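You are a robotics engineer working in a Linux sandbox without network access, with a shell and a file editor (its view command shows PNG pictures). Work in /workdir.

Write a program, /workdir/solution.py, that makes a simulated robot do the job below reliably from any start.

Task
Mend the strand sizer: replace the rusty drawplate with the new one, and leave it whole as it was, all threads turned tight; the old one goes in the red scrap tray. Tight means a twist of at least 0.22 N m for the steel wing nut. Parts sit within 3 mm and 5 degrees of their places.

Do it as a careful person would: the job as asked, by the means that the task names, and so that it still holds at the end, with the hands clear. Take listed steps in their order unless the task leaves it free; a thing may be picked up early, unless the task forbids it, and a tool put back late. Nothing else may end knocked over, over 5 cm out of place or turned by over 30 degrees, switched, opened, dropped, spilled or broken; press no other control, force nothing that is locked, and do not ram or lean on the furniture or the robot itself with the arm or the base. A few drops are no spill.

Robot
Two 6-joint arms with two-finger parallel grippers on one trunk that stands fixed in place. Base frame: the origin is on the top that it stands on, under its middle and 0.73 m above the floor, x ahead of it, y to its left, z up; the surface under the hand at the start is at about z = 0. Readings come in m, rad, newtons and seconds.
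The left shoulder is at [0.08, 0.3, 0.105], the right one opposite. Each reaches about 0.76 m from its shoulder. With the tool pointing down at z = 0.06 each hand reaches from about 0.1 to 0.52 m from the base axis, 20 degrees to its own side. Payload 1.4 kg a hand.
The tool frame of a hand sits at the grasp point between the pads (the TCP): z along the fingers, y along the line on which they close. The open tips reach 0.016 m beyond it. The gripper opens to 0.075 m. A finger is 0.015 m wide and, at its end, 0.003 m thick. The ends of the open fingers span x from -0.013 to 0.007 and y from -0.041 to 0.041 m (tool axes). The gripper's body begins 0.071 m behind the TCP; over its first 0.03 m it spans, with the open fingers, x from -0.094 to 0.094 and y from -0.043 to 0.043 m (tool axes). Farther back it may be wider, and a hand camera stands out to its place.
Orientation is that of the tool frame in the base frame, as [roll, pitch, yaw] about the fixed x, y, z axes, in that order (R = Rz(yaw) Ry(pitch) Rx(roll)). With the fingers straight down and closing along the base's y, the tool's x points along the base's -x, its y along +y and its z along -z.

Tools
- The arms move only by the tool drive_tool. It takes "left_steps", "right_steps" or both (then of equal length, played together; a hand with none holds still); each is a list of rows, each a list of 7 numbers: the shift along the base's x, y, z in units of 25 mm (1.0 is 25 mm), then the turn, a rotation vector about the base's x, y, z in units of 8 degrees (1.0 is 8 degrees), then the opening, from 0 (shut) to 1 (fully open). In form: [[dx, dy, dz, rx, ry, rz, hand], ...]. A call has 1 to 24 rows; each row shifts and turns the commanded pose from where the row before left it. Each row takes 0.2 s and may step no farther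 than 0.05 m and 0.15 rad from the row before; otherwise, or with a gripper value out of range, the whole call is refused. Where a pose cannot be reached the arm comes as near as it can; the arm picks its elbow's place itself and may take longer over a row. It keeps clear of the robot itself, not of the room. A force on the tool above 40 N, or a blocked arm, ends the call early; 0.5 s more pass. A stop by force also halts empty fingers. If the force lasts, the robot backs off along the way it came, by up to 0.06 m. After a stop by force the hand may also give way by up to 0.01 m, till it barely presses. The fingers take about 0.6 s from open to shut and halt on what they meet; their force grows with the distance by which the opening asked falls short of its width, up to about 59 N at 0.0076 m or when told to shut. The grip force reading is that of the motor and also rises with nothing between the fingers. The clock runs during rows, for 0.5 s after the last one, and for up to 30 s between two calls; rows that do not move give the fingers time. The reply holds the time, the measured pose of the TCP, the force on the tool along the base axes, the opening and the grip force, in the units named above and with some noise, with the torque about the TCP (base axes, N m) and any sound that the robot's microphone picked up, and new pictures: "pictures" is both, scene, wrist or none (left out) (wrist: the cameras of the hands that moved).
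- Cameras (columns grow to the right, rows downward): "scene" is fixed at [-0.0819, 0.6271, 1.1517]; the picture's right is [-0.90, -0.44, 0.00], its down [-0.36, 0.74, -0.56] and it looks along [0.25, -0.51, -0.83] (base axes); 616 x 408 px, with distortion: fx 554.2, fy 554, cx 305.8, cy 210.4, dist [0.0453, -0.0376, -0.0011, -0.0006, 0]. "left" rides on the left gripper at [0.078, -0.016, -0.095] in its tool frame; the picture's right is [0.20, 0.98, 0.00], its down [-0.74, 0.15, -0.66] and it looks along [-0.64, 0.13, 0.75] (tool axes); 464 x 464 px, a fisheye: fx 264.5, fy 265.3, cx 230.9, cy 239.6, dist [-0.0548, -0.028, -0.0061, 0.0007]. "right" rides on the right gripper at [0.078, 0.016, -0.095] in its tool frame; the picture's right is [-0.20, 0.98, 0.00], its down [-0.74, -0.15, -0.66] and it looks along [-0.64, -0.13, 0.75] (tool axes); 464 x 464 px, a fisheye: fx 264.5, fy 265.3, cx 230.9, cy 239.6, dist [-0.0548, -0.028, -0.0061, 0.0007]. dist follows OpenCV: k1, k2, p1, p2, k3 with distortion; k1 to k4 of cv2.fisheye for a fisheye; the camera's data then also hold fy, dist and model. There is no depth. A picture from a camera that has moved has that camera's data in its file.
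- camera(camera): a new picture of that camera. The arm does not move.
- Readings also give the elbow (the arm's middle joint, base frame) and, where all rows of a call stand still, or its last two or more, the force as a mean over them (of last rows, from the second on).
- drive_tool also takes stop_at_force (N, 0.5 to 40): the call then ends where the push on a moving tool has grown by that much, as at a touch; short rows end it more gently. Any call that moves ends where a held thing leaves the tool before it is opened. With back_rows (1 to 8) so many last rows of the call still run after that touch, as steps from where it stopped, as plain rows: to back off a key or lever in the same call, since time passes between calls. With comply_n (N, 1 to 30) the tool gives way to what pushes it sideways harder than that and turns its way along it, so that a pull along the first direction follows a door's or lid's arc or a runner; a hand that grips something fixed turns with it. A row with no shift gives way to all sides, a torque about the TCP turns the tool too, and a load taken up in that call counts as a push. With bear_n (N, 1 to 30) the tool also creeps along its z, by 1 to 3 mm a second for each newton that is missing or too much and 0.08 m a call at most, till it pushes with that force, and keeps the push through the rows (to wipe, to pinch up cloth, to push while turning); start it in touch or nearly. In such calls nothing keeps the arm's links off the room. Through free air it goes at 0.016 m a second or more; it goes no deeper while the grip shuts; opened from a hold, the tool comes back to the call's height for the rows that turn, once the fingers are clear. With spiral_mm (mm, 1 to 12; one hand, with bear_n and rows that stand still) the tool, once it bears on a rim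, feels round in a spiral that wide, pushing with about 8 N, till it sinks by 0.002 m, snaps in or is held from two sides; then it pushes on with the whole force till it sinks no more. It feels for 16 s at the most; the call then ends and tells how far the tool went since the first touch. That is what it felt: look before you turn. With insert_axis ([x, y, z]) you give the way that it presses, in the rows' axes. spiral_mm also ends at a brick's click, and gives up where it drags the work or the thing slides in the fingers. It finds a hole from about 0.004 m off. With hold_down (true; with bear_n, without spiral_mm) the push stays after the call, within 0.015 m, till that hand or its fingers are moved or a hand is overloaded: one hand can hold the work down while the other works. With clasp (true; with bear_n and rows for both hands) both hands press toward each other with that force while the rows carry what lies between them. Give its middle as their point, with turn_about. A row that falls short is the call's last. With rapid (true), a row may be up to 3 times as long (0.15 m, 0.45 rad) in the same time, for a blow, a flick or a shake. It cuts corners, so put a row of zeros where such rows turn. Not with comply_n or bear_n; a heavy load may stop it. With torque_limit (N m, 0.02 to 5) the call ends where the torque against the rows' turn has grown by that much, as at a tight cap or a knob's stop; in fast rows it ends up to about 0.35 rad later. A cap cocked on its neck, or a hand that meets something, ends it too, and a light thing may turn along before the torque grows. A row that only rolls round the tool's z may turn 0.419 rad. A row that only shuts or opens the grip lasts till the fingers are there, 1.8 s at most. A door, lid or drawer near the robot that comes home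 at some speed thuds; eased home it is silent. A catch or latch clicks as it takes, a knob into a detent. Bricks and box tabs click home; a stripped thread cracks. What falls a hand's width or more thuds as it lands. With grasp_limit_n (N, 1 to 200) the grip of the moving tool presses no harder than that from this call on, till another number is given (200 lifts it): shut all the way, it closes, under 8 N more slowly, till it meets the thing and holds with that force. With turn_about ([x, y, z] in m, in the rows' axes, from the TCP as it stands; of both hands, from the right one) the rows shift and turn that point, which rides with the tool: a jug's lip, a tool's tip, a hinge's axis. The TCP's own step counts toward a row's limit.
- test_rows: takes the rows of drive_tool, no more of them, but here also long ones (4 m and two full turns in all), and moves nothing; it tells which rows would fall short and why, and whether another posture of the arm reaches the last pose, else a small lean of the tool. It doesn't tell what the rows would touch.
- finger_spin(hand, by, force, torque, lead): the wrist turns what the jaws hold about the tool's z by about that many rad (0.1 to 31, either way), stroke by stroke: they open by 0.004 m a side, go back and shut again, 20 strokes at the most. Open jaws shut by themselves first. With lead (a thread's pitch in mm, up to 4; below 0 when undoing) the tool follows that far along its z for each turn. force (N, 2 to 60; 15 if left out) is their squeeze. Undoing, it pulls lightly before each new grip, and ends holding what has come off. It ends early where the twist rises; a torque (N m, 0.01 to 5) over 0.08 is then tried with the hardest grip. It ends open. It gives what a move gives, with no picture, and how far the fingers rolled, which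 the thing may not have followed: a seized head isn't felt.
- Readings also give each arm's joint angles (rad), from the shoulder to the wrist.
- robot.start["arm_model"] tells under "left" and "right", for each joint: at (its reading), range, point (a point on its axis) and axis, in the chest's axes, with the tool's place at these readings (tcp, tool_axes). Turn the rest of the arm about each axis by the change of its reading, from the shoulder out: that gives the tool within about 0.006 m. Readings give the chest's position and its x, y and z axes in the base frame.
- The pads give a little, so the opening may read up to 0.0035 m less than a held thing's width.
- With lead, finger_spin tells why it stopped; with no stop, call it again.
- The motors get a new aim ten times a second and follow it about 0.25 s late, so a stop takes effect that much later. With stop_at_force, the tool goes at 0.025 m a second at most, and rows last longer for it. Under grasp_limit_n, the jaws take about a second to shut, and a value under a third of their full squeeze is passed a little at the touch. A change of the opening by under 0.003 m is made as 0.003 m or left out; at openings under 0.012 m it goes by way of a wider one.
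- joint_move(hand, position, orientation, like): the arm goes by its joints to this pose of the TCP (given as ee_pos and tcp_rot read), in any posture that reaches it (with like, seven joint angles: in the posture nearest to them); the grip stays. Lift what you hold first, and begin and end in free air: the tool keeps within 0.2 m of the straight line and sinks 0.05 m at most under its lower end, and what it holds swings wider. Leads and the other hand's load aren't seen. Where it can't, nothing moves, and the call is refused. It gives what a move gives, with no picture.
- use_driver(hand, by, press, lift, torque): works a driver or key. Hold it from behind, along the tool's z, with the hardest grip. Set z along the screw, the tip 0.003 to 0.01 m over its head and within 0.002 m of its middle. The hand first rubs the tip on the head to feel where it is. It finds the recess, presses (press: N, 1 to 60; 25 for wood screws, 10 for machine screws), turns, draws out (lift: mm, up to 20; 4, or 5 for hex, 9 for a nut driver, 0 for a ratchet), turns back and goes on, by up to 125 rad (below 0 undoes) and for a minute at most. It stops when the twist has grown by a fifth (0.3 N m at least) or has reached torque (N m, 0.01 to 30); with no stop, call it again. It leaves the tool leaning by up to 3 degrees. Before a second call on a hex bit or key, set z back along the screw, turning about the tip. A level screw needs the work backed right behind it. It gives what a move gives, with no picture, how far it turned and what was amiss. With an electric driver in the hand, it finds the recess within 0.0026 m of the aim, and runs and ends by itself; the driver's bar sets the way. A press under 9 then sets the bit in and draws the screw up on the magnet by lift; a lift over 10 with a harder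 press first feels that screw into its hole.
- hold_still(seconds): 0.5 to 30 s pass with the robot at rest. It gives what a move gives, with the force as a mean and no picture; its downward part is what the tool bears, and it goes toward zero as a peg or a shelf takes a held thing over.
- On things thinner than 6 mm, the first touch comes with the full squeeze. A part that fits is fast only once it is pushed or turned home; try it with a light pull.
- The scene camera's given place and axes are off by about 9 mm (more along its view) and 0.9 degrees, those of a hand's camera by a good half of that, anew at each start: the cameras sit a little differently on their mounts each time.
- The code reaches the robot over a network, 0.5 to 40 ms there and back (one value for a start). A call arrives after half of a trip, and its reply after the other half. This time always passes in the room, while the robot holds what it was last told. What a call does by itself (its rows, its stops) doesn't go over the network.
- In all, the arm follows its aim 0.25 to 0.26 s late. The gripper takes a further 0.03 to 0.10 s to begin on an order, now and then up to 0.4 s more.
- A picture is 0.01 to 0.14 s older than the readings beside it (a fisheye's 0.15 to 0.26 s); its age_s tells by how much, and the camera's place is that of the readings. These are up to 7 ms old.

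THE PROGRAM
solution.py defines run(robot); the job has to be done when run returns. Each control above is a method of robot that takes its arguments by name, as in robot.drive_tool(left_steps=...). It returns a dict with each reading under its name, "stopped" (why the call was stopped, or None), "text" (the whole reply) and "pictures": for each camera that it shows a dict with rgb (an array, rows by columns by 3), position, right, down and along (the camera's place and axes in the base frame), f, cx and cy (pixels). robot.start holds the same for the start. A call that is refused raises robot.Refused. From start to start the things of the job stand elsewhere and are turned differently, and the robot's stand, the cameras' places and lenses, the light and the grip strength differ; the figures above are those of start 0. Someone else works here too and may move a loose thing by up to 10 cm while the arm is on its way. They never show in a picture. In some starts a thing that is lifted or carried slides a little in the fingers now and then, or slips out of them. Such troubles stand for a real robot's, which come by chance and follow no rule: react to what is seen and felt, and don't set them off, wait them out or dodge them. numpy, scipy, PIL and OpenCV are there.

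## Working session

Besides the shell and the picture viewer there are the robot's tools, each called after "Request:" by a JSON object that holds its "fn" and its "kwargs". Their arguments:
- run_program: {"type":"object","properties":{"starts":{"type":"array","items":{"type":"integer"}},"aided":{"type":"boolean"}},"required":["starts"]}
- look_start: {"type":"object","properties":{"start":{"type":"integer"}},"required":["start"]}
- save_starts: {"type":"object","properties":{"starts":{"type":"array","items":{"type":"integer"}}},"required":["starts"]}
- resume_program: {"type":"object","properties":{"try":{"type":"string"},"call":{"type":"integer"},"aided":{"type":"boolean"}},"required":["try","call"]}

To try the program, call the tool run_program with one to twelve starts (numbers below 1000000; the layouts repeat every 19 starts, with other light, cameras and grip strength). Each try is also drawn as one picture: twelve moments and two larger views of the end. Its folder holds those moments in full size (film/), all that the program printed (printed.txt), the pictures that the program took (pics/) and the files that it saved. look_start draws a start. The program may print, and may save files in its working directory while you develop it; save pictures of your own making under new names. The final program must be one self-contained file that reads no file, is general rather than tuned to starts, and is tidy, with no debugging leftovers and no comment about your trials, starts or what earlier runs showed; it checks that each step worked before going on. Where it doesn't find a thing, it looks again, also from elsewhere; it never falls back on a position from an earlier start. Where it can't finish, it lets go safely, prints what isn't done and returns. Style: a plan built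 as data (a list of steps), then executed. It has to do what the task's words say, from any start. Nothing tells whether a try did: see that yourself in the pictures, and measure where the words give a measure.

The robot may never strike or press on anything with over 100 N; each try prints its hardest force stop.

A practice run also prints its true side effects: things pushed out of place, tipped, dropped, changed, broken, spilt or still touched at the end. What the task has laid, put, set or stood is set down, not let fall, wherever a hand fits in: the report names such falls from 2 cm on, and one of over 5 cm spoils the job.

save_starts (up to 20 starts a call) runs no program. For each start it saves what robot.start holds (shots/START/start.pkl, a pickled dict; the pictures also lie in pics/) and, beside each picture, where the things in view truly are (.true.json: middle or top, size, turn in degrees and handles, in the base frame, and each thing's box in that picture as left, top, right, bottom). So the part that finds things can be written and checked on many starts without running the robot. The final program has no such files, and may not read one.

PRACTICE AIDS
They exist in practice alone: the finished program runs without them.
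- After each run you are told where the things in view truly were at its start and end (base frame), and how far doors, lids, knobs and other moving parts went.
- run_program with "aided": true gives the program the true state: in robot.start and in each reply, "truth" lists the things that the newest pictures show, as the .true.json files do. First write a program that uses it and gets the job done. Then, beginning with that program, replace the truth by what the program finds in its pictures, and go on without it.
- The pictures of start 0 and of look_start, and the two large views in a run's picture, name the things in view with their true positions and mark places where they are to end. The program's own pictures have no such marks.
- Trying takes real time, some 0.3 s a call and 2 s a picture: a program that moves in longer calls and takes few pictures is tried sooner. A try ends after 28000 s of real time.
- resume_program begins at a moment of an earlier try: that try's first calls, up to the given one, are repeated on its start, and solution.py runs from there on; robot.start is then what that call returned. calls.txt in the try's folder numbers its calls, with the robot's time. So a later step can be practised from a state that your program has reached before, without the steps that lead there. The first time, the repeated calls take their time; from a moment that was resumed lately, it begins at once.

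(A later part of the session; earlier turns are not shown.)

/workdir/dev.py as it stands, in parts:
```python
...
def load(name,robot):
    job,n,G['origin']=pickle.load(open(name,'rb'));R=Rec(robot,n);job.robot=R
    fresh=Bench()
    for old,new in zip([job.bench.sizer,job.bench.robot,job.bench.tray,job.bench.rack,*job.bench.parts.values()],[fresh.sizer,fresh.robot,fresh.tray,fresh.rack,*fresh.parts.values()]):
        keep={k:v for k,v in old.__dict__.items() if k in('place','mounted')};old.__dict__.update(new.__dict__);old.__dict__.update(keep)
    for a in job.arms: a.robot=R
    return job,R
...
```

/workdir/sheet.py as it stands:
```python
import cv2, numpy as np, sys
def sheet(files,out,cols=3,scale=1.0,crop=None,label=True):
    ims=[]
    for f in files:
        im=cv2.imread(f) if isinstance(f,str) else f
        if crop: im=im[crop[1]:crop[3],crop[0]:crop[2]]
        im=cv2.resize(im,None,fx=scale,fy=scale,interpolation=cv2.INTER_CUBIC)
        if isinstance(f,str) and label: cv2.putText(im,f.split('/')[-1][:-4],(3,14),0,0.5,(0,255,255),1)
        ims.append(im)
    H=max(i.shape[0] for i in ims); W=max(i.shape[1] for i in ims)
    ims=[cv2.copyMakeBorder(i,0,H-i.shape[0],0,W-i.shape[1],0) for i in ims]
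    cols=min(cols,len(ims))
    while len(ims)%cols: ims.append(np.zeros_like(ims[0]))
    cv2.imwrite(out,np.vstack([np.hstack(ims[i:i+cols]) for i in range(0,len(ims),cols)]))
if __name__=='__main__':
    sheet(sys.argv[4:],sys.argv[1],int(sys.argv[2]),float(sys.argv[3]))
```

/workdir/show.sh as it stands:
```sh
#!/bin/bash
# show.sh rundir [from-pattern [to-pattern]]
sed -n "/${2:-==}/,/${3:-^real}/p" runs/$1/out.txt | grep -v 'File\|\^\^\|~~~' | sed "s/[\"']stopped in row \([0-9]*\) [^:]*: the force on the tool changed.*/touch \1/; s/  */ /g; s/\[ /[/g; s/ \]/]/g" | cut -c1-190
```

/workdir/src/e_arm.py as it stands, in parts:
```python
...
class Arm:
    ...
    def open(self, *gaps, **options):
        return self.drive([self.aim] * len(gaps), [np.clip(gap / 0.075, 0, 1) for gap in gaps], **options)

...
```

View /workdir/tmp/s.png

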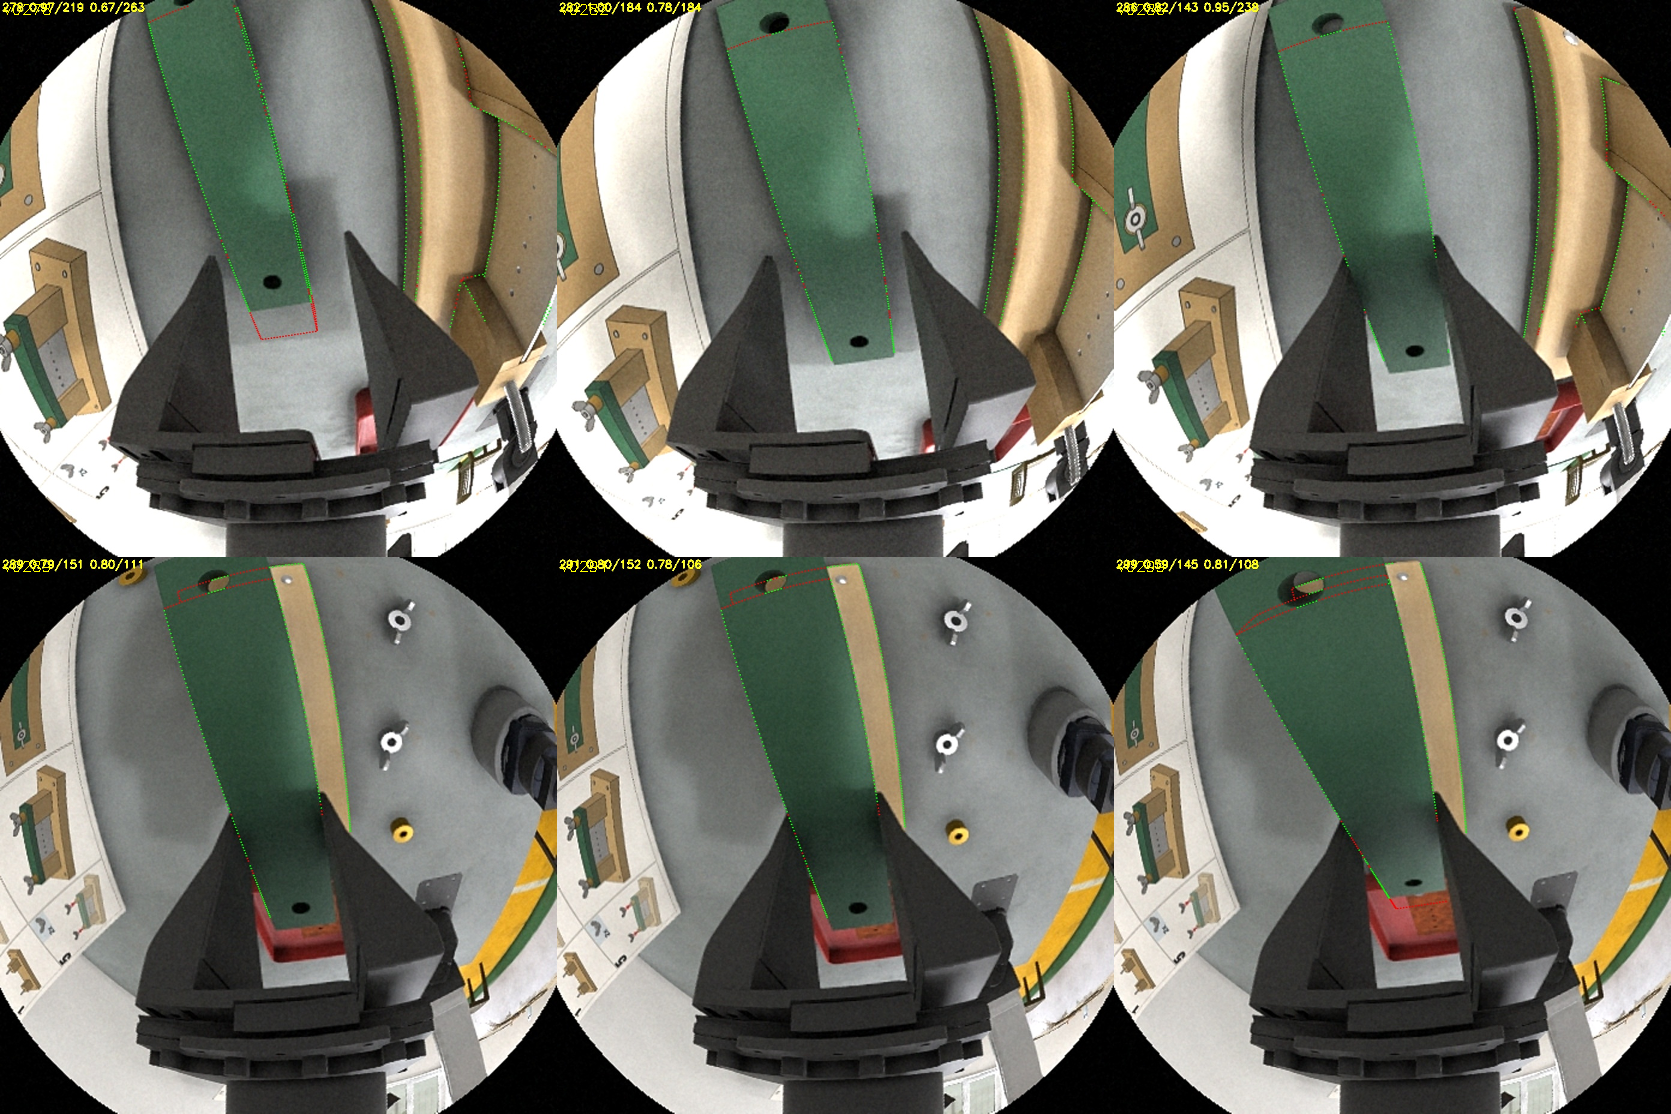

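```bash
cd /workdir && ./show.sh 021_start45 '== 3' '== 4' | head -70; echo; echo '######## 46';  ./show.sh 021_start46 '== 9' | head -60; echo '####### 48'; ./show.sh 021_start48 '== 1' | tail -n +28 | head -50
```

```text
== 3 take_off left collar call 147 t=271.1 real 851
 choose #147 t=271.1 left collar right [0. 0. 18.5] lean 0 yaw 90
 go #149 t=274.8 tool [0.22 76.41 150.58] roll 32 lag [0.3 2.3 0.] F [1.2 1.9 1.4] Tz 0.03 gap 40.0
 look 151 right tool [-0.91 75.82 149.85] located True jump [-0.53 0.31 -0.21 0.01 -0.04 -0.01]
 settle #152 t=277.2 miss 0.9 tool [-0.12 74.71 151.06] roll 32 lag [-0.4 2.1 0.] F [0.9 0.8 0.7] Tz 0.00 gap 43.1
 look 154 right tool [-0.11 73.64 116.63] located True jump [-0.15 0.02 0.24 -0.01 -0.02 0.05]
 settle #155 t=280.2 miss 0.5 tool [0.1 74.03 114.93] roll 32 lag [-0.2 1.8 0.2] F [1.1 1.3 0.9] Tz 0.03 gap 43.1
 look 158 right tool [0.61 73.93 152.09] located True jump [-0.16 0.12 -0.29 0.01 0.03 -0.02]
 felt True held [0.02 0.22 18.51] change [0.11 -0.22 -0. 0.1 0.04 0.12] at [0.46 74.16 133.58 0.61 -0.2 0.11]
 truth [('ss collar', 1, 75, 141, -90.0, 1)]
 lift #158 t=283.4 tool [0.61 73.93 152.09] roll 32 lag [0.4 1.6 -1.3] F [-1.5 -0.7 -1.7] Tz -0.06 gap 20.9
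 choose #158 t=283.4 clamp bar right [0. 0. 19.5] lean 0 yaw 90
 parking #158 t=283.4 clamp bar [-100. 40. 0. 0. 0. 0.]
 parking #158 t=283.4 left collar [90. -10. 0. 0. 0. 0.]
 ! 160 ['stopped in row 5 (right hand): the held thing left the tool; the commanded pose is now the meas']
take_off left collar: the right arm was stopped: stopped in row 5 (right hand): the held thing left the tool; the commanded pose is now the measured one
 go #164 t=297.1 tool [21.88 -244.91 165.48] roll 1 lag [1.4 -1.3 0.5] F [1.8 -0.2 0.5] Tz -0.01 gap 32.1
 find #165 t=297.1 left collar True [88.48 -8.19 -0.36 0. 0. -84.4]
 choose #165 t=297.1 left collar right [0. 0. 18.5] lean 0 yaw 180
 go #167 t=304.7 tool [89.22 -7.51 40.24] roll 58 lag [0.8 0.7 1.1] F [0.4 0.5 0.5] Tz -0.03 gap 32.1
 look 169 right tool [89.53 -7.92 39.45] located True jump [0.31 -0.1 -0.39 0. -0.02 0.03]
 truth [('ss collar', 90, -8, 7, -100.0, 0)]
 follow #169 t=305.6 left collar True [89.23 -7.98 -0.08 0. 0. -84.39]
 settle #169 t=305.6 miss 0.4 tool [89.53 -7.92 39.45] roll 59 lag [0.8 0.4 0.7] F [-0. 0.1 0.7] Tz -0.01 gap 42.0
 look 171 right tool [88.89 -8.29 20.05] located True jump [-0.04 -0.09 -0.09 -0.01 0.01 -0.01]
 follow #171 t=307.6 left collar True [89.66 -8.25 0.3 0. 0. -84.44]
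 settle #172 t=308.8 miss 0.9 tool [89.4 -8.61 19.58] roll 59 lag [0.2 -0.2 1.2] F [0.3 -0.6 0.2] Tz 0.02 gap 42.0
 look 175 right tool [89.43 -8.3 43.52] located True jump [0.21 0.33 -0.23 0.08 -0.03 0.02]
 felt True held [0.14 -0.19 18.92] change [0.38 -0.11 -0.03 0.03 0.11 -0.01] at [89.6 -8.45 24.61 0.02 0.06 -84.38]
 truth [('ss collar', 89, -8, 31, -101.0, 0)]
 lift #175 t=311.7 tool [89.43 -8.3 43.52] roll 59 lag [-0. -0.2 -0.7] F [0.5 -0.1 -1.2] Tz 0.00 gap 20.0
 choose #175 t=311.7 clamp bar right [0. 0. 19.5] lean 0 yaw 90
 parking #175 t=311.7 clamp bar [-100. 40. 0. 0. 0. 0.]
 parking #175 t=311.7 left collar [90. -10. 0. 0. 0. -90.]
 go #177 t=316.3 tool [89.98 -9.25 40.25] roll 53 lag [0.2 0.6 1.3] F [-0.9 0.3 0.1] Tz 0.03 gap 20.0
 look 178 right tool [89.42 -9.26 40.34] located True jump [-0.56 -0.01 0.09 -0.03 0.08 -0.06]
 felt True held [0.26 -0.11 18.92] change [0.12 -0.08 -0. 0.01 0.08 0.04] at [89.5 -9.48 21.42 0.27 0.24 -89.85]
 truth [('ss collar', 89, -9, 28, -106.0, 0)]
 settle #179 t=317.5 miss 0.9 tool [89.78 -9.48 33.14] roll 53 lag [-0. 0.8 0.5] F [0. -0.2 0.6] Tz -0.02 gap 20.0
 ! 181 [touch 6
 lower #181 t=320.1 above 0.3 tool [89.37 -10.25 19.19] roll 53 lag [0. 0. 0.] F [-1.1 0.2 0.] Tz -0.02 gap 20.0
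 look 185 right tool [89.96 -10.33 36.7] located True jump [0.59 0.14 -0.97 0.06 -0.07 0.05]
 truth [('ss collar', 90, -10, 7, -106.0, 0)]
 follow #185 t=323.1 left collar True [89.68 -10.93 0.65 0. 0. -89.96]
== 4 take_off right collar call 185 t=323.1 real 1005

######## 46
== 9 put_on right collar call 300 t=499.4 real 1517
 choose #300 t=499.4 right collar right [0. 0. 18.5] lean 0 yaw -150
 go #303 t=506.8 tool [-82.02 -170.5 41.53] roll 58 lag [0.6 0.6 -0.4] F [0.7 0.21 0.7] Tz -0.04 gap 55.2
 look 305 right tool [-82. -170.8 41.03] located False jump [0. 0. 0. 0. 0. 0.]
 follow #305 t=507.7 right collar True [-80.8 -172.55 2.43 -0. -0. -120.09]
 settle #306 t=508.8 miss 1.2 tool [-81.66 -171.92 41.53] roll 58 lag [-0.2 0.9 -1.3] F [0.1 0.3 -0.6] Tz -0.01 gap 42.2
 look 308 right tool [-80. -172.98 24.23] located False jump [0. 0. 0. 0. 0. 0.]
 follow #308 t=510.1 right collar True [-80.46 -173.1 1.97 -0. -0. -120.14]
 settle #309 t=511.1 miss 0.4 tool [-80.77 -173.06 20.41] roll 59 lag [0.3 0.5 -0.] F [-1.08 -1.61 0.1] Tz -0.02 gap 42.2
 look 312 right tool [-79.74 -172.14 46.53] located False jump [0. 0. 0. 0. 0. 0.]
 felt True held [-0.63 0.28 18.17] change [-1.06 -0.52 0.1 0.09 -0.15 0.23] at [-80.07 -171.5 28.36 -0.15 -0.2 -119.91]
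 truth [('ss collar', -80, -170, 33, 152.0, 0)]
 lift #312 t=513.9 tool [-79.74 -172.14 46.53] roll 59 lag [1.3 1.4 0.1] F [0.1 -0.3 -1.] Tz 0.02 gap 20.6
 ! 313 ['stopped in row 4 (right hand): the held thing left the tool; the commanded pose is now the meas']
put_on right collar: the right arm was stopped: stopped in row 4 (right hand): the held thing left the tool; the commanded pose is now the measured one
 go #317 t=521.2 tool [-28.87 -294.45 164.09] roll 0 lag [-0.2 -0.2 -0.9] F [-0.4 0.3 -0.2] Tz 0.02 gap 32.2
 find #318 t=521.2 right collar True [-91.31 -136.97 -1.11 0. 0. 27.78]
 choose #318 t=521.2 right collar right [0. 0. 18.5] lean 0 yaw 60
 go #320 t=527.5 tool [-91.63 -136.65 38.67] roll 45 lag [-0.3 0.3 0.3] F [-0.01 0.7 1.] Tz -0.03 gap 32.2
 look 322 right tool [-92.49 -137.22 37.66] located True jump [-0.76 -0.68 -0.41 -0.14 0.18 -0.06]
 truth [('ss collar', -94, -134, 11, -153.0, 90)]
 follow #322 t=528.4 right collar False [-91.31 -136.97 -1.11 0. 0. 27.78]
 find #322 t=528.4 right collar False [-91.31 -136.97 -1.11 0. 0. 27.78]
 go #324 t=535.5 tool [-28.36 -294.36 165.47] roll 0 lag [0.3 -0.2 0.5] F [1.21 -0.69 0.] Tz 0.01 gap 42.2
 find #325 t=535.5 right collar True [-91.15 -137.11 -1.17 0. 0. 28.46]
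put_on right collar: the right collar was not where it had been
 choose #325 t=535.5 right collar right [0. 0. 18.5] lean 0 yaw 60
 go #327 t=541.4 tool [-91.13 -136.74 37.17] roll 45 lag [-0. 0.3 -1.2] F [0.39 0.9 0.5] Tz 0.03 gap 42.2
 look 329 right tool [-91.37 -137.04 36.52] located True jump [-0.36 -0.09 -0.15 -0.02 0.08 0.01]
 follow #329 t=542.1 right collar False [-91.15 -137.11 -1.17 0. 0. 28.46]
 find #329 t=542.1 right collar False [-91.15 -137.11 -1.17 0. 0. 28.46]
 go #331 t=548.8 tool [-29.04 -294.55 165.26] roll 0 lag [-0.3 -0.4 0.3] F [-0.89 -0.51 -0.5] Tz 0.03 gap 42.2
 find #332 t=548.8 right collar True [-91.07 -137.54 -1.58 0. 0. 43.92]
put_on right collar: the right collar was not where it had been
 choose #332 t=548.8 right collar right [0. 0. 18.5] lean 0 yaw 60
 go #334 t=555.0 tool [-91.05 -137.62 39.71] roll 61 lag [-0. -0.1 1.8] F [-0.81 0.69 0.7] Tz 0.00 gap 42.2
 look 336 right tool [-91.27 -137.64 39.26] located True jump [-0.01 -0.22 -0.04 -0.02 0.01 -0.12]
 follow #336 t=555.7 right collar False [-91.07 -137.54 -1.58 0. 0. 43.92]
 find #336 t=555.7 right collar False [-91.07 -137.54 -1.58 0. 0. 43.92]
 go #338 t=562.1 tool [-28.99 -293.74 164.68] roll 0 lag [-0.3 0.3 -0.3] F [-1.4 -0.01 -1.8] Tz 0.03 gap 42.2
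 find #339 t=562.1 right collar True [-91.2 -136.94 -1.02 0. 0. 28.01]
put_on right collar: the right collar was not where it had been
real 1663.7442729473114 cpu 86.080508377
####### 48
 look 83 right tool [-0.42 -73.51 154.15] located True jump [0.09 -0.35 -0.27 0.02 -0.03 0.03]
 felt True held [2.39 0.46 19.16] change [-0.4 -0.04 -0.03 0.02 -0.04 -9.53] at [0.78 -75.44 134.97 0.05 -0.05 113.5]
 truth [(' wing nut', 1, -74, 143, -66.0, 1)]
 lift #83 t=156.6 tool [-0.42 -73.51 154.15] roll 90 lag [-0.6 0.9 -1.] F [-0.5 -2. -1.1] Tz 0.00 gap 17.0
 choose #83 t=156.6 clamp bar right [0. 0. 19.5] lean 0 yaw 90
 parking #83 t=156.6 clamp bar [-110. -0. 0. 0. 0. 0.]
 parking #83 t=156.6 right wing nut [110. -50. 0. 0. 0. 60.]
 go #85 t=164.5 tool [110.76 -50.3 40.27] roll 45 lag [0. -2.5 1.1] F [-2.7 -2.11 -1.] Tz -0.03 gap 9.4
 look 86 right tool [112.41 -49.91 40.46] located True jump [1.65 0.38 0.19 0.22 -0.29 0.08]
 felt 1 held [1.06 0.06 28.44] change [1.45 0.02 -9.27 1.65 -6.7 -0.93] at [112.36 -50.62 12.01 5.19 -5.52 59.12]
 truth [(' wing nut', 112, -56, 12, -120.0, 0)]
 ! 87 ['stopped in row 1 (right hand): the held thing left the tool; the commanded pose is now the meas']
unscrew right wing nut: the right arm was stopped: stopped in row 1 (right hand): the held thing left the tool; the commanded pose is now the measured one
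 go #91 t=174.9 tool [-11.19 -292.71 163.78] roll -0 lag [0.9 1.3 -1.2] F [-0.1 0.1 -0.2] Tz 0.03 gap 29.3
 find #92 t=174.9 right wing nut False 
 go #94 t=180.1 tool [-63.11 193.3 184.73] roll -44 lag [-2.1 -0.1 -0.2] F [-0.3 0.5 -0.4] Tz 0.02 gap 74.9
 look 95 left tool [-62.73 194.56 183.9] located True jump [0.38 1.26 -0.83 0.23 0.14 0.32]
 find #95 t=180.1 right wing nut False 
 go #96 t=182.7 tool [-61.59 192.64 183.97] roll 25 lag [-1.3 0. -0.9] F [0. -0.6 1.3] Tz 0.02 gap 74.9
 look 97 left tool [-62.41 192.34 184.04] located True jump [-0.82 -0.3 0.06 -0.03 0.06 -0.63]
 find #97 t=182.7 right wing nut False 
 go #98 t=185.0 tool [-60.07 191.58 184.68] roll 90 lag [-1.5 -0.3 -0.3] F [0.2 0.7 -0.1] Tz -0.03 gap 74.9
 look 99 left tool [-58.65 191.67 185.77] located True jump [1.42 0.1 1.09 -0.11 -0.16 0.33]
 find #99 t=185.0 right wing nut False 
 go #101 t=188.8 tool [-5.97 369.4 165.58] roll 0 lag [-1.9 -0.8 0.7] F [1.5 1. 0.3] Tz -0.04 gap 74.9
 go #103 t=193.9 tool [-67.66 -117.21 185.7] roll 45 lag [0.3 0.9 0.7] F [1.3 1.2 1.7] Tz -0.03 gap 29.3
 look 104 right tool [-68.49 -118.08 185.44] located True jump [-0.84 -0.87 -0.27 -0.21 0.22 -0.3]
 find #104 t=193.9 right wing nut False 
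 go #105 t=195.9 tool [-67.9 -117.18 185.35] roll -25 lag [0.1 1.1 0.4] F [-0.7 -0.1 -1.1] Tz 0.03 gap 29.3
 look 106 right tool [-68.38 -117.01 185.45] located True jump [-0.48 0.16 0.1 0.04 0.02 0.52]
 find #106 t=195.9 right wing nut False 
 go #107 t=197.8 tool [-67.41 -117.88 185.19] roll -90 lag [-0. -0.1 0.1] F [0.3 1. 0.5] Tz -0.01 gap 29.3
 look 108 right tool [-67.39 -117.69 185.84] located True jump [0.03 0.2 0.65 0.02 -0.2 0.68]
 find #108 t=197.8 right wing nut False 
unscrew right wing nut: the right wing nut is nowhere to be seen
 go #112 t=203.3 tool [-13.4 -295.75 166.53] roll 1 lag [-1.8 -1.7 1.7] F [-0.3 0.1 1.2] Tz -0.05 gap 49.4
 find #113 t=203.3 right wing nut False 
 go #115 t=208.4 tool [-61.38 193.68 185.47] roll -44 lag [-2.2 -0.2 0.5] F [1.5 -1.4 0.8] Tz 0.00 gap 74.9
 look 116 left tool [-61.11 194.11 184.95] located True jump [0.28 0.42 -0.53 0.09 0.04 0.15]
 find #116 t=208.4 right wing nut False 
 go #117 t=211.0 tool [-60.56 193.45 183.95] roll 26 lag [-1.4 -0.2 -0.9] F [1.3 -1.1 1.] Tz -0.03 gap 74.9
 look 118 left tool [-61.1 193.39 183.74] located True jump [-0.54 -0.06 -0.21 0.07 0.03 -0.95]
 find #118 t=211.0 right wing nut False 
 go #119 t=213.3 tool [-59.15 192.24 185.34] roll 91 lag [-1.1 -1. 0.2] F [0.6 -0.1 0.8] Tz -0.03 gap 74.9
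 look 120 left tool [-59.1 192. 185.78] located True jump [0.05 -0.24 0.44 -0.04 -0.05 -0.24]
 find #120 t=213.3 right wing nut False 
 go #122 t=217.0 tool [-6. 369.73 167.2] roll 0 lag [-2.6 0.1 2.4] F [-0.8 -0. 0.3] Tz 0.04 gap 74.9
 go #124 t=222.1 tool [-67.21 -117.97 184.77] roll 45 lag [0.4 0.1 -0.2] F [0.8 1.2 1.] Tz -0.05 gap 49.4
 look 125 right tool [-67.82 -118.41 184.36] located True jump [-0.61 -0.44 -0.41 -0.14 0.14 -0.36]
 find #125 t=222.1 right wing nut False 
```

```bash
cd /workdir && ./show.sh 021_start49 '== 5' | head -90; echo '####### 40'; ./show.sh 021_start40 '== 11' '== 12' | grep -v stroke | head -70
```

```text
== 5 take_off clamp bar call 191 t=401.0 real 1209
 choose #191 t=401.0 clamp bar right [0. 0. 19.5] lean 0 yaw 90
 go #193 t=408.6 tool [0.58 0.68 120.38] roll 35 lag [0.6 0.7 -0.7] F [1.12 0.98 -1.2] Tz 0.01 gap 42.6
 look 195 right tool [1.52 0.46 119.89] located True jump [0.95 -0.41 -0.44 -0.1 -0.12 -0.18]
 settle #195 t=409.5 miss 2.0 tool [1.52 0.46 119.89] roll 35 lag [0.6 0.9 -0.7] F [-0.51 -0.39 -1.3] Tz -0.02 gap 54.6
 look 197 right tool [-0.07 -0.28 102.59] located True jump [0.15 -0.1 0.23 -0.01 0.04 -0.02]
 settle #198 t=412.5 miss 0.8 tool [0.38 0.48 100.03] roll 35 lag [0.8 1.2 0.6] F [-0.7 0.11 -0.6] Tz -0.03 gap 54.6
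 look 201 right tool [0.92 0.56 152.91] located True jump [-0.23 0.1 0.01 0.03 0.06 0.04]
 felt True held [0.26 0. 19.41] change [0.3 0.05 0.12 -0.35 -0.02 -0.03] at [0.92 0.38 133.5 -0.21 0.06 0.02]
 truth [('clamp bar', 0, 1, 141, -90.0, 0)]
 lift #201 t=416.6 tool [0.92 0.56 152.91] roll 36 lag [1.7 1.2 -1.5] F [-0.31 -0.5 -0.9] Tz 0.00 gap 33.3
 parking #201 t=416.6 clamp bar [100. 60. 0. 0. 0. -15.]
 go #203 t=422.0 tool [100.8 61.89 40.23] roll 29 lag [0.8 1.7 0.9] F [-0.5 0.21 0.3] Tz 0.06 gap 33.3
 look 204 right tool [101.14 61.14 42.31] located True jump [0.35 -0.75 2.08 0.06 -0.09 0.02]
 felt True held [0.47 0.01 19.31] change [-0. -0.21 0.09 -0.29 -0.09 -0.17] at [101.22 60.86 22.99 -0.14 -0.44 -14.95]
 truth [('clamp bar', 101, 61, 29, -105.0, 1)]
 settle #205 t=423.8 miss 0.9 tool [100.48 59.65 34.3] roll 29 lag [1.2 1.1 0.9] F [-0.2 -0.2 0.2] Tz 0.00 gap 33.3
 ! 207 [touch 4
 lower #207 t=426.1 above 1.9 tool [100.25 59.09 21.2] roll 30 lag [0. 0. 0.] F [0.22 1.1 1.5] Tz -0.05 gap 33.3
 look 211 right tool [99.36 60.93 40.88] located True jump [1.17 0.03 -0.25 0.02 -0.24 0.11]
 truth [('clamp bar', 100, 59, 8, -105.0, 0), ('leaflet', 252, -138, 133, -82.0, 0)]
 follow #211 t=428.9 clamp bar True [101.05 59.84 2.4 0. 0. -14.58]
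== 6 scrap rusty plate call 211 t=428.9 real 1291
 choose #211 t=428.9 rusty plate right [0. 0. 50.] lean 0 yaw 90
 go #214 t=433.5 tool [-1.37 0.96 104.07] roll 35 lag [-1.4 0.9 -0.7] F [1.2 -0.12 1.4] Tz -0.02 gap 55.4
 look 216 right tool [-1.73 0.45 103.58] located True jump [-0.71 0.22 -0.14 0.03 0.23 0.]
 settle #217 t=435.5 miss 0.4 tool [-0.06 0.37 104.64] roll 35 lag [-1.1 0.6 -1.1] F [-2.01 -0.67 -1.3] Tz -0.02 gap 24.2
 look 219 right tool [0.81 0.21 76.99] located True jump [0.49 0.59 0.63 0.12 -0.06 -0.02]
 settle #220 t=438.4 miss 0.9 tool [0.32 0.26 75.07] roll 35 lag [-0.4 0.5 -0.2] F [-0.5 0.21 0.8] Tz -0.02 gap 24.2
 look 223 right tool [0.98 0.79 138.27] located True jump [0.05 0.1 -0.74 -0.01 -0. -0.1]
 felt True held [-0.07 0.11 50.85] change [0.4 0.38 0.03 -0.23 -0.03 -0.08] at [0.8 1.05 87.42 -0.09 0.07 -0.13]
 truth [('drawplate', 1, 2, 116, -90.0, 0)]
 lift #223 t=442.6 tool [0.98 0.79 138.27] roll 35 lag [0.4 1.2 -1.5] F [-1.1 0.02 -2.3] Tz 0.03 gap 2.1
 go #224 t=444.3 tool [-45.21 1.83 139.39] roll 23 lag [-0.2 2.1 -1.4] F [1.41 0.58 -0.9] Tz 0.03 gap 2.1
 go #226 t=448.2 tool [-5.64 259.41 90.79] roll 15 lag [-0.4 0.6 -1.3] F [0.94 2.19 0.6] Tz 0.02 gap 2.1
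 look 227 right tool [-5.64 259.41 90.79] located False jump [0. 0. 0. 0. 0. 0.]
 felt True held [0.02 0.18 50.88] change [-0.06 -0.09 -0.02 0.23 -0.75 -0.48] at [-5.79 260.68 39.93 1.4 -0.8 0.6]
 truth [('drawplate', -4, 259, 60, -89.0, 3)]
 follow #227 t=448.2 scrap tray True [18.18 261.4 0.56 0. 0. 0.05]
 settle #229 t=450.4 miss 0.8 tool [-5.53 261.58 85.04] roll 14 lag [-0.2 3.2 -1.8] F [1.66 3.97 -1.3] Tz 0.00 gap 2.1
 ! 231 [touch 3
 lower #231 t=453.1 above 7.9 tool [-6.16 259.06 63.33] roll 14 lag [0. 0. 0.] F [-1.64 -2.17 -2.2] Tz 0.00 gap 2.1
scrap rusty plate: the plate did not reach the tray's floor
 go #234 t=456.1 tool [-3.79 262.1 93.46] roll 15 lag [1.2 0.7 -2.] F [0.01 0.8 -0.9] Tz 0.01 gap 2.1
 look 235 right tool [-3.79 262.1 93.46] located False jump [0. 0. 0. 0. 0. 0.]
 felt True held [0.02 0.15 50.88] change [0.02 0. -0. 0.03 -0.05 0.08] at [-4.18 263.91 42.62 2.03 -0.55 0.4]
 truth [('drawplate', -4, 262, 63, -89.0, 3)]
 follow #235 t=456.1 scrap tray True [19.33 261.38 3.42 0. 0. 0.]
 settle #236 t=457.7 miss 0.8 tool [-4.25 260.76 88.08] roll 15 lag [0.8 0.2 -2.2] F [-0.44 -2.69 -1.9] Tz -0.02 gap 2.1
 ! 238 [touch 4
 lower #238 t=460.6 above 5.7 tool [-3.66 261.49 64.04] roll 15 lag [0. 0. 0.] F [0.43 1.59 0.7] Tz -0.02 gap 2.1
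 look 243 right tool [16.57 260.35 90.76] located False jump [-0. -0. 0. -0. -0. -0.]
 truth [('drawplate', -1, 261, 5, -91.0, 90)]
== 7 put_on new plate call 243 t=470.4 real 1432
put_on new plate: no hand gets at the new plate
put_on new plate: no hand gets at the new plate
put_on new plate: no hand gets at the new plate
put_on new plate: no hand gets at the new plate
real 1449.019280910492 cpu 62.48281585
####### 40
== 11 screw_on left wing nut call 380 t=569.0 real 1711
 choose #380 t=569.0 left wing nut left [0. 0. 19.5] lean 0 yaw 180
 go #382 t=573.7 tool [102.31 70.03 51.34] roll -52 lag [2.2 -1. 0.5] F [0.7 -0.1 0.8] Tz -0.01 gap 42.8
 look 384 left tool [103.47 69.89 51.11] located True jump [1.02 0.25 0.15 -0.03 -0.15 -0.05]
 follow #384 t=575.0 left wing nut True [100.24 71.2 2.32 0. 0. 90.29]
 settle #385 t=576.5 miss 1.4 tool [100.3 72.27 49.64] roll -62 lag [2.5 -0.4 -0.8] F [2.1 -1.1 0.2] Tz 0.02 gap 39.8
 look 387 left tool [100.49 71.26 25.7] located True jump [0.97 0.2 0.04 -0. -0.15 -0.14]
 follow #387 t=578.0 left wing nut True [99.83 71.52 2. 0. 0. 90.07]
 settle #388 t=579.5 miss 0.5 tool [99.61 71.34 21.14] roll -62 lag [1.8 -0.8 0.8] F [-1. 0.9 -0.7] Tz 0.03 gap 39.8
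 look 391 left tool [99.37 72.09 45.34] located True jump [0.62 0.34 0.17 0.05 -0.13 0.09]
 felt True held [-0.18 0.07 19.25] change [-0.14 0.23 -0. -0.09 -0.06 -0.01] at [99.51 71.96 26.09 -0. -0.24 90.15]
 truth [(' wing nut', 99, 70, 35, -90.0, 2)]
 lift #391 t=582.4 tool [99.37 72.09 45.34] roll -62 lag [1.2 -0.6 -1.2] F [0.7 0. -0.8] Tz 0.00 gap 17.9
 go #393 t=589.2 tool [1.84 71.96 154.87] roll 90 lag [1.7 -2. 0.6] F [-0.2 -0.6 -0.4] Tz -0.01 gap 17.9
 look 394 left tool [1.83 71.49 155.44] located True jump [-0.02 -0.47 0.57 -0.11 -0.11 -0.49]
 felt True held [-0.5 -0.01 19.23] change [-0.32 0.08 0.02 -0.01 -0.1 -0.5] at [2.16 71.92 136.21 0.05 0.01 -127.55]
 truth [(' wing nut', 4, 73, 146, 53.0, 2)]
 settle #396 t=591.2 miss 0.4 tool [-0.17 73.92 151.28] roll 90 lag [1.1 -1. 0.6] F [-1.2 0.5 -1.5] Tz -0.01 gap 17.9
 look 397 left tool [-0.36 73.64 151.24] located True jump [-0.19 -0.28 -0.04 -0.09 0.11 0.27]
 felt True held [-0.76 -0.04 19.21] change [-0.26 0.03 0.02 0.01 -0.06 -0.11] at [0.08 74.26 132.04 -0.26 0.06 -127.24]
 truth [(' wing nut', 2, 75, 142, 53.0, 2)]
 settle #402 t=595.5 miss 0.9 tool [-0.44 73.36 147.4] roll 90 lag [1.6 -1.2 -1.3] F [0.4 0.4 -1.9] Tz -0.04 gap 17.9
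 ! 403 [touch 5
 lower #403 t=597.1 above 4.8 tool [-0.53 73.7 145.03] roll 90 lag [0. 0. 0.] F [-0.2 0.1 -0.8] Tz 0.00 gap 17.7
screw_on left wing nut: the left wing nut did not go in
 go #405 t=598.7 tool [0.41 73.63 153.53] roll 90 lag [-0.4 -0.4 -0.7] F [-0.7 -0. -1.5] Tz 0.02 gap 17.7
 look 406 left tool [1.22 73.32 154.01] located True jump [0.82 -0.31 0.48 -0.13 -0.15 0.26]
 felt True held [-1.01 -0.1 19.19] change [-0.24 0.05 0.01 -0.02 -0.14 0.16] at [1.97 74.02 134.82 -0.18 -0.43 -127.08]
 truth [(' wing nut', 3, 75, 144, 53.0, 1)]
 settle #408 t=601.0 miss 0.5 tool [-0.78 73.47 150.82] roll 90 lag [0.4 0.6 -1.] F [0.8 -0.9 -0.5] Tz -0.03 gap 17.7
 look 409 left tool [-0.32 73.49 151.06] located True jump [0.45 0.03 0.23 -0.05 -0.01 0.14]
 felt True held [-1.1 -0.12 19.19] change [-0.1 0.02 0. -0. -0.06 -0.12] at [0.45 74.43 131.87 -0.1 0.18 -127.17]
 truth [(' wing nut', 1, 76, 141, 53.0, 1)]
 settle #410 t=602.2 miss 0.4 tool [-0.6 73.15 148.4] roll 91 lag [0.7 0.6 -0.8] F [0.6 -1. 0.9] Tz -0.04 gap 17.7
 lower #412 t=604.3 above -1.3 tool [-1.91 71.85 138.85] roll 91 lag [-0.4 -0.1 0.2] F [2.3 -0.1 3.3] Tz -0.01 gap 17.7
 ! 413 [touch 4
 lower #413 t=605.6 above 2.0 tool [-2.07 72.08 138.7] roll 91 lag [0. 0. 0.] F [-1.3 0.9 -1.5] Tz 0.05 gap 17.7
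 ! 451 ['stopped in row 4 (left hand): the torque grew by the amount asked; the commanded pose is now th']
 tz 0.04 45.30102509107021
 tz 0.03 41.464722892724716
 tz 0.14 38.09361981563621
 tz 0.51 36.27423379323217
 tighten #455 t=686.2 tool [0.11 73.28 127.54] roll 36 lag [-0.3 -1.4 -0.1] F [-1.5 2.8 -0.1] Tz 0.51 gap 17.3
 look 459 left tool [0.73 71.14 153.25] located True jump [0.12 -0.23 -1.17 0.05 0.05 0.1]
 truth [(' wing nut', 0, 74, 122, 18.0, 0), ('ss collar', 1, 74, 103, -7.0, 0)]
 follow_nut #459 t=689.4 left wing nut True [0. 74. 109.68 -0. -0. -161.26]
== 12 screw_on right wing nut call 459 t=689.4 real 2044
```

```bash
cd /workdir && for s in 42 45; do echo "### $s"; ./show.sh 021_start$s | grep -E "^==|leaflet|parking|choose" | cut -c1-150; done
```

```text
### 42
== 0 survey None call 0 t=0 real 0
== 1 unscrew right wing nut call 21 t=43.2 real 136
 choose #79 t=151.6 clamp bar left [0. 0. 19.5] lean 5 yaw -90
 parking #79 t=151.6 clamp bar [-110. -0. 0. 0. 0. 0.]
 parking #79 t=151.6 right wing nut [100. -160. 0. 0. 0. 0.]
 truth [(' wing nut', 97, -161, 34, -180.0, 1), ('leaflet', 280, 64, 133, -106.0, 0)]
 truth [(' wing nut', 101, -160, 12, -180.0, 0), ('leaflet', 290, 66, 133, -104.0, 0)]
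== 2 unscrew left wing nut call 89 t=167.7 real 529
 choose #146 t=273.2 clamp bar left [0. 0. 19.5] lean 5 yaw -90
 parking #146 t=273.2 clamp bar [-110. -0. 0. 0. 0. 0.]
 parking #146 t=273.2 left wing nut [100. 70. 0. 0. 0. 90.]
== 3 take_off left collar call 156 t=289.1 real 883
 choose #156 t=289.1 left collar left [0. 0. 18.5] lean 0 yaw -90
 choose #166 t=300.5 clamp bar left [0. 0. 19.5] lean 5 yaw -90
 parking #166 t=300.5 clamp bar [-110. -0. 0. 0. 0. 0.]
 parking #166 t=300.5 left collar [-100. 170. 0. 0. 0. 90.]
== 4 take_off right collar call 176 t=315.8 real 964
 choose #176 t=315.8 right collar right [0. 0. 18.5] lean 0 yaw 90
 choose #190 t=333.3 clamp bar left [0. 0. 19.5] lean 5 yaw -90
 parking #190 t=333.3 clamp bar [-110. -0. 0. 0. 0. 0.]
 parking #190 t=333.3 right collar [100. -70. 0. 0. 0. 0.]
== 5 take_off clamp bar call 200 t=346.2 real 1052
 choose #200 t=346.2 clamp bar left [0. 0. 19.5] lean 5 yaw -90
 parking #213 t=365.4 clamp bar [-110. -0. 0. 0. 0. 0.]
== 6 scrap rusty plate call 223 t=376.3 real 1134
 choose #223 t=376.3 rusty plate left [0. 0. 50.] lean 0 yaw -90
== 7 put_on new plate call 246 t=411.2 real 1252
 choose #246 t=411.2 new plate right [0. 0. 50.] lean 0 yaw 90
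== 8 put_on clamp bar call 278 t=452.2 real 1396
 choose #278 t=452.2 clamp bar left [0. 0. 19.5] lean 5 yaw -90
== 9 put_on right collar call 306 t=487.2 real 1490
 choose #306 t=487.2 right collar right [0. 0. 18.5] lean 0 yaw 90
== 10 put_on left collar call 335 t=522.7 real 1592
 choose #335 t=522.7 left collar left [0. 0. 18.5] lean 0 yaw -150
 choose #343 t=538.0 left collar left [0. 0. 18.5] lean 0 yaw -0
== 11 screw_on left wing nut call 372 t=568.2 real 1721
 choose #372 t=568.2 left wing nut left [0. 0. 19.5] lean 0 yaw 180
== 12 screw_on right wing nut call 442 t=682.4 real 2031
 choose #442 t=682.4 right wing nut right [0. 0. 19.5] lean 0 yaw -0
 truth [('leaflet', 293, 67, 133, -103.0, 0)]
 truth [(' wing nut', 102, -160, 36, 180.0, 0), ('leaflet', 297, 68, 133, -103.0, 0)]
== 13 withdraw None call 515 t=805.9 real 2390
### 45
== 0 survey None call 0 t=0 real 0
== 1 unscrew right wing nut call 21 t=45.9 real 144
 choose #73 t=142.1 clamp bar right [0. 0. 19.5] lean 0 yaw 90
 parking #73 t=142.1 clamp bar [-100. 40. 0. 0. 0. 0.]
 parking #73 t=142.1 right wing nut [90. -160. 0. 0. 0. 30.]
 truth [(' wing nut', 89, -160, 12, -156.0, 0), ('leaflet', 265, 87, 133, -101.0, 0)]
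== 2 unscrew left wing nut call 83 t=155.8 real 488
 choose #137 t=254.2 clamp bar right [0. 0. 19.5] lean 0 yaw 90
 parking #137 t=254.2 clamp bar [-100. 40. 0. 0. 0. 0.]
 parking #137 t=254.2 left wing nut [100. 80. 0. 0. 0. 60.]
== 3 take_off left collar call 147 t=271.1 real 851
 choose #147 t=271.1 left collar right [0. 0. 18.5] lean 0 yaw 90
 choose #158 t=283.4 clamp bar right [0. 0. 19.5] lean 0 yaw 90
 parking #158 t=283.4 clamp bar [-100. 40. 0. 0. 0. 0.]
 parking #158 t=283.4 left collar [90. -10. 0. 0. 0. 0.]
 choose #165 t=297.1 left collar right [0. 0. 18.5] lean 0 yaw 180
 choose #175 t=311.7 clamp bar right [0. 0. 19.5] lean 0 yaw 90
 parking #175 t=311.7 clamp bar [-100. 40. 0. 0. 0. 0.]
 parking #175 t=311.7 left collar [90. -10. 0. 0. 0. -90.]
== 4 take_off right collar call 185 t=323.1 real 1005
 choose #185 t=323.1 right collar right [0. 0. 18.5] lean 0 yaw 90
 choose #196 t=335.8 clamp bar right [0. 0. 19.5] lean 0 yaw 90
 parking #196 t=335.8 clamp bar [-100. 40. 0. 0. 0. 0.]
 parking #196 t=335.8 right collar [110. -80. 0. -0. -0. -150.]
 truth [('leaflet', 271, 90, 133, -100.0, 0), ('ss collar', 112, -80, 7, 120.0, 0)]
== 5 take_off clamp bar call 206 t=352.0 real 1096
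 choose #206 t=352.0 clamp bar right [0. 0. 19.5] lean 0 yaw 90
 parking #217 t=367.4 clamp bar [-100. 40. 0. 0. 0. 0.]
== 6 scrap rusty plate call 227 t=378.6 real 1177
 choose #227 t=378.6 rusty plate left [0. 0. 50.] lean 10 yaw -90
== 7 put_on new plate call 253 t=422.6 real 1313
 choose #253 t=422.6 new plate right [0. 0. 50.] lean 0 yaw 90
== 8 put_on clamp bar call 283 t=462.1 real 1448
 choose #283 t=462.1 clamp bar right [0. 0. 19.5] lean 0 yaw 90
== 9 put_on right collar call 311 t=491.5 real 1533
 choose #311 t=491.5 right collar right [0. 0. 18.5] lean 0 yaw 90
 truth [('leaflet', 272, 90, 133, -100.0, 0)]
 truth [('leaflet', 273, 91, 133, -99.0, 0), ('ss collar', 115, -78, 32, 120.0, 1)]
== 10 put_on left collar call 342 t=527.9 real 1639
 choose #342 t=527.9 left collar right [0. 0. 18.5] lean 0 yaw 180
== 11 screw_on left wing nut call 365 t=553.1 real 1728
 choose #365 t=553.1 left wing nut right [0. 0. 19.5] lean 0 yaw -0
== 12 screw_on right wing nut call 436 t=669.5 real 2068
 choose #436 t=669.5 right wing nut right [0. 0. 19.5] lean 0 yaw -0
== 13 withdraw None call 504 t=791.0 real 2404
```

View /workdir/runs/021_start42/film.png

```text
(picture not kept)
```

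```bash
cd /workdir && ls shots/0 shots/0/pics; python3 - <<'E'
import json,glob
for s in range(19):
    seen={}
    for f in glob.glob(f'shots/{s}/pics/*.true.json'):
        d=json.load(open(f))
        items=d if isinstance(d,list) else d.get('things',d)
        for t in items:
            seen.setdefault(t['name'],t)
    t=seen.get('leaflet');b=seen.get('green clamp bar')
    print(s,{k:v for k,v in t.items() if k not in('name',)} if t else None, b and b['centre'], [k for k in seen if k not in('leaflet','green clamp bar','brass collar','steel wing nut','new drawplate','rusty drawplate','sizer scrap','red scrap tray')])
E
python3 sheet.py tmp/s.png 4 0.7 $(for s in 0 2 4 7 8 10 11 13 15 16 17 18; do ls shots/$s/pics/*scene.png; done)
```

```text
shots/0:
pics
start.pkl

shots/0/pics:
000_left.json
000_left.png
000_left.true.json
000_right.json
000_right.png
000_right.true.json
000_scene.json
000_scene.png
000_scene.true.json
0 {'centre': [0.525, -0.066, 0.133], 'size': [0.42, 0.193, 0.265], 'yaw': -109.0, 'tilt': 0, 'foot_top_z': [0.0, 0.265], 'box': [89, 32, 288, 215]} [0.23, -0.04, 0.088] ['narrow key stave']
1 {'centre': [0.521, -0.058, 0.133], 'size': [0.42, 0.193, 0.265], 'yaw': -109.0, 'tilt': 0, 'foot_top_z': [0.0, 0.265], 'box': [293, 46, 502, 284]} [0.23, -0.04, 0.088] ['narrow key stave']
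2 {'centre': [0.592, -0.07, 0.133], 'size': [0.42, 0.193, 0.265], 'yaw': -71.0, 'tilt': 0, 'foot_top_z': [0.0, 0.265], 'box': [95, 10, 269, 224]} [0.28, 0.06, 0.088] []
3 {'centre': [0.49, -0.01, 0.133], 'size': [0.42, 0.193, 0.265], 'yaw': -89.0, 'tilt': 0, 'foot_top_z': [0.0, 0.265], 'box': [-3, 6, 268, 270]} [0.23, -0.04, 0.088] ['narrow key stave']
4 {'centre': [0.538, 0.068, 0.133], 'size': [0.42, 0.193, 0.265], 'yaw': -110.0, 'tilt': 0, 'foot_top_z': [0.0, 0.265], 'box': [238, 15, 471, 267]} [0.28, 0.01, 0.088] []
5 {'centre': [0.594, 0.038, 0.133], 'size': [0.42, 0.193, 0.265], 'yaw': -100.0, 'tilt': 0, 'foot_top_z': [0.0, 0.265], 'box': [346, -2, 590, 241]} [0.28, 0.01, 0.088] []
6 {'centre': [0.502, -0.111, 0.133], 'size': [0.42, 0.193, 0.265], 'yaw': -74.0, 'tilt': 0, 'foot_top_z': [0.0, 0.265], 'box': [146, 111, 338, 312]} [0.23, -0.04, 0.088] ['narrow key stave']
7 {'centre': [0.493, -0.006, 0.133], 'size': [0.42, 0.193, 0.265], 'yaw': -101.0, 'tilt': 0, 'foot_top_z': [0.0, 0.265], 'box': [266, 65, 428, 240]} [0.23, -0.09, 0.088] ['narrow key stave']
8 {'centre': [0.545, -0.004, 0.133], 'size': [0.42, 0.193, 0.265], 'yaw': -79.0, 'tilt': 0, 'foot_top_z': [0.0, 0.265], 'box': [78, 60, 283, 271]} [0.28, -0.04, 0.088] ['narrow key stave']
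9 {'centre': [0.565, 0.17, 0.133], 'size': [0.42, 0.193, 0.265], 'yaw': -74.0, 'tilt': 0, 'foot_top_z': [0.0, 0.265], 'box': [-1, -3, 300, 183]} [0.28, 0.06, 0.088] []
10 {'centre': [0.542, -0.168, 0.133], 'size': [0.42, 0.193, 0.265], 'yaw': -95.0, 'tilt': 0, 'foot_top_z': [0.0, 0.265], 'box': [155, 34, 328, 215]} [0.28, -0.04, 0.088] ['narrow key stave']
11 {'centre': [0.429, -0.275, 0.133], 'size': [0.42, 0.193, 0.265], 'yaw': -82.0, 'tilt': 0, 'foot_top_z': [0.0, 0.265], 'box': [268, -2, 509, 161]} [0.18, -0.14, 0.088] ['narrow key stave']
12 {'centre': [0.49, -0.154, 0.133], 'size': [0.42, 0.193, 0.265], 'yaw': -70.0, 'tilt': 0, 'foot_top_z': [0.0, 0.265], 'box': [177, 36, 363, 263]} [0.23, -0.04, 0.088] ['narrow key stave']
13 {'centre': [0.497, -0.22, 0.133], 'size': [0.42, 0.193, 0.265], 'yaw': -79.0, 'tilt': 0, 'foot_top_z': [0.0, 0.265], 'box': [117, 36, 314, 246]} [0.23, -0.14, 0.088] ['narrow key stave']
14 {'centre': [0.488, -0.02, 0.133], 'size': [0.42, 0.193, 0.265], 'yaw': -99.0, 'tilt': 0, 'foot_top_z': [0.0, 0.265], 'box': [289, 58, 516, 297]} [0.23, -0.04, 0.088] ['narrow key stave']
15 {'centre': [0.514, -0.013, 0.133], 'size': [0.42, 0.193, 0.265], 'yaw': -96.0, 'tilt': 0, 'foot_top_z': [0.0, 0.265], 'box': [-5, 28, 273, 307]} [0.23, -0.09, 0.088] ['narrow key stave']
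16 {'centre': [0.576, -0.048, 0.133], 'size': [0.42, 0.193, 0.265], 'yaw': -77.0, 'tilt': 0, 'foot_top_z': [0.0, 0.265], 'box': [-14, -3, 214, 247]} [0.23, -0.04, 0.088] ['narrow key stave']
17 {'centre': [0.566, -0.117, 0.133], 'size': [0.42, 0.193, 0.265], 'yaw': -109.0, 'tilt': 0, 'foot_top_z': [0.0, 0.265], 'box': [311, -2, 582, 187]} [0.28, 0.01, 0.088] []
18 {'centre': [0.56, 0.004, 0.133], 'size': [0.42, 0.193, 0.265], 'yaw': -82.0, 'tilt': 0, 'foot_top_z': [0.0, 0.265], 'box': [124, 111, 353, 325]} [0.28, -0.04, 0.088] ['narrow key stave']
```

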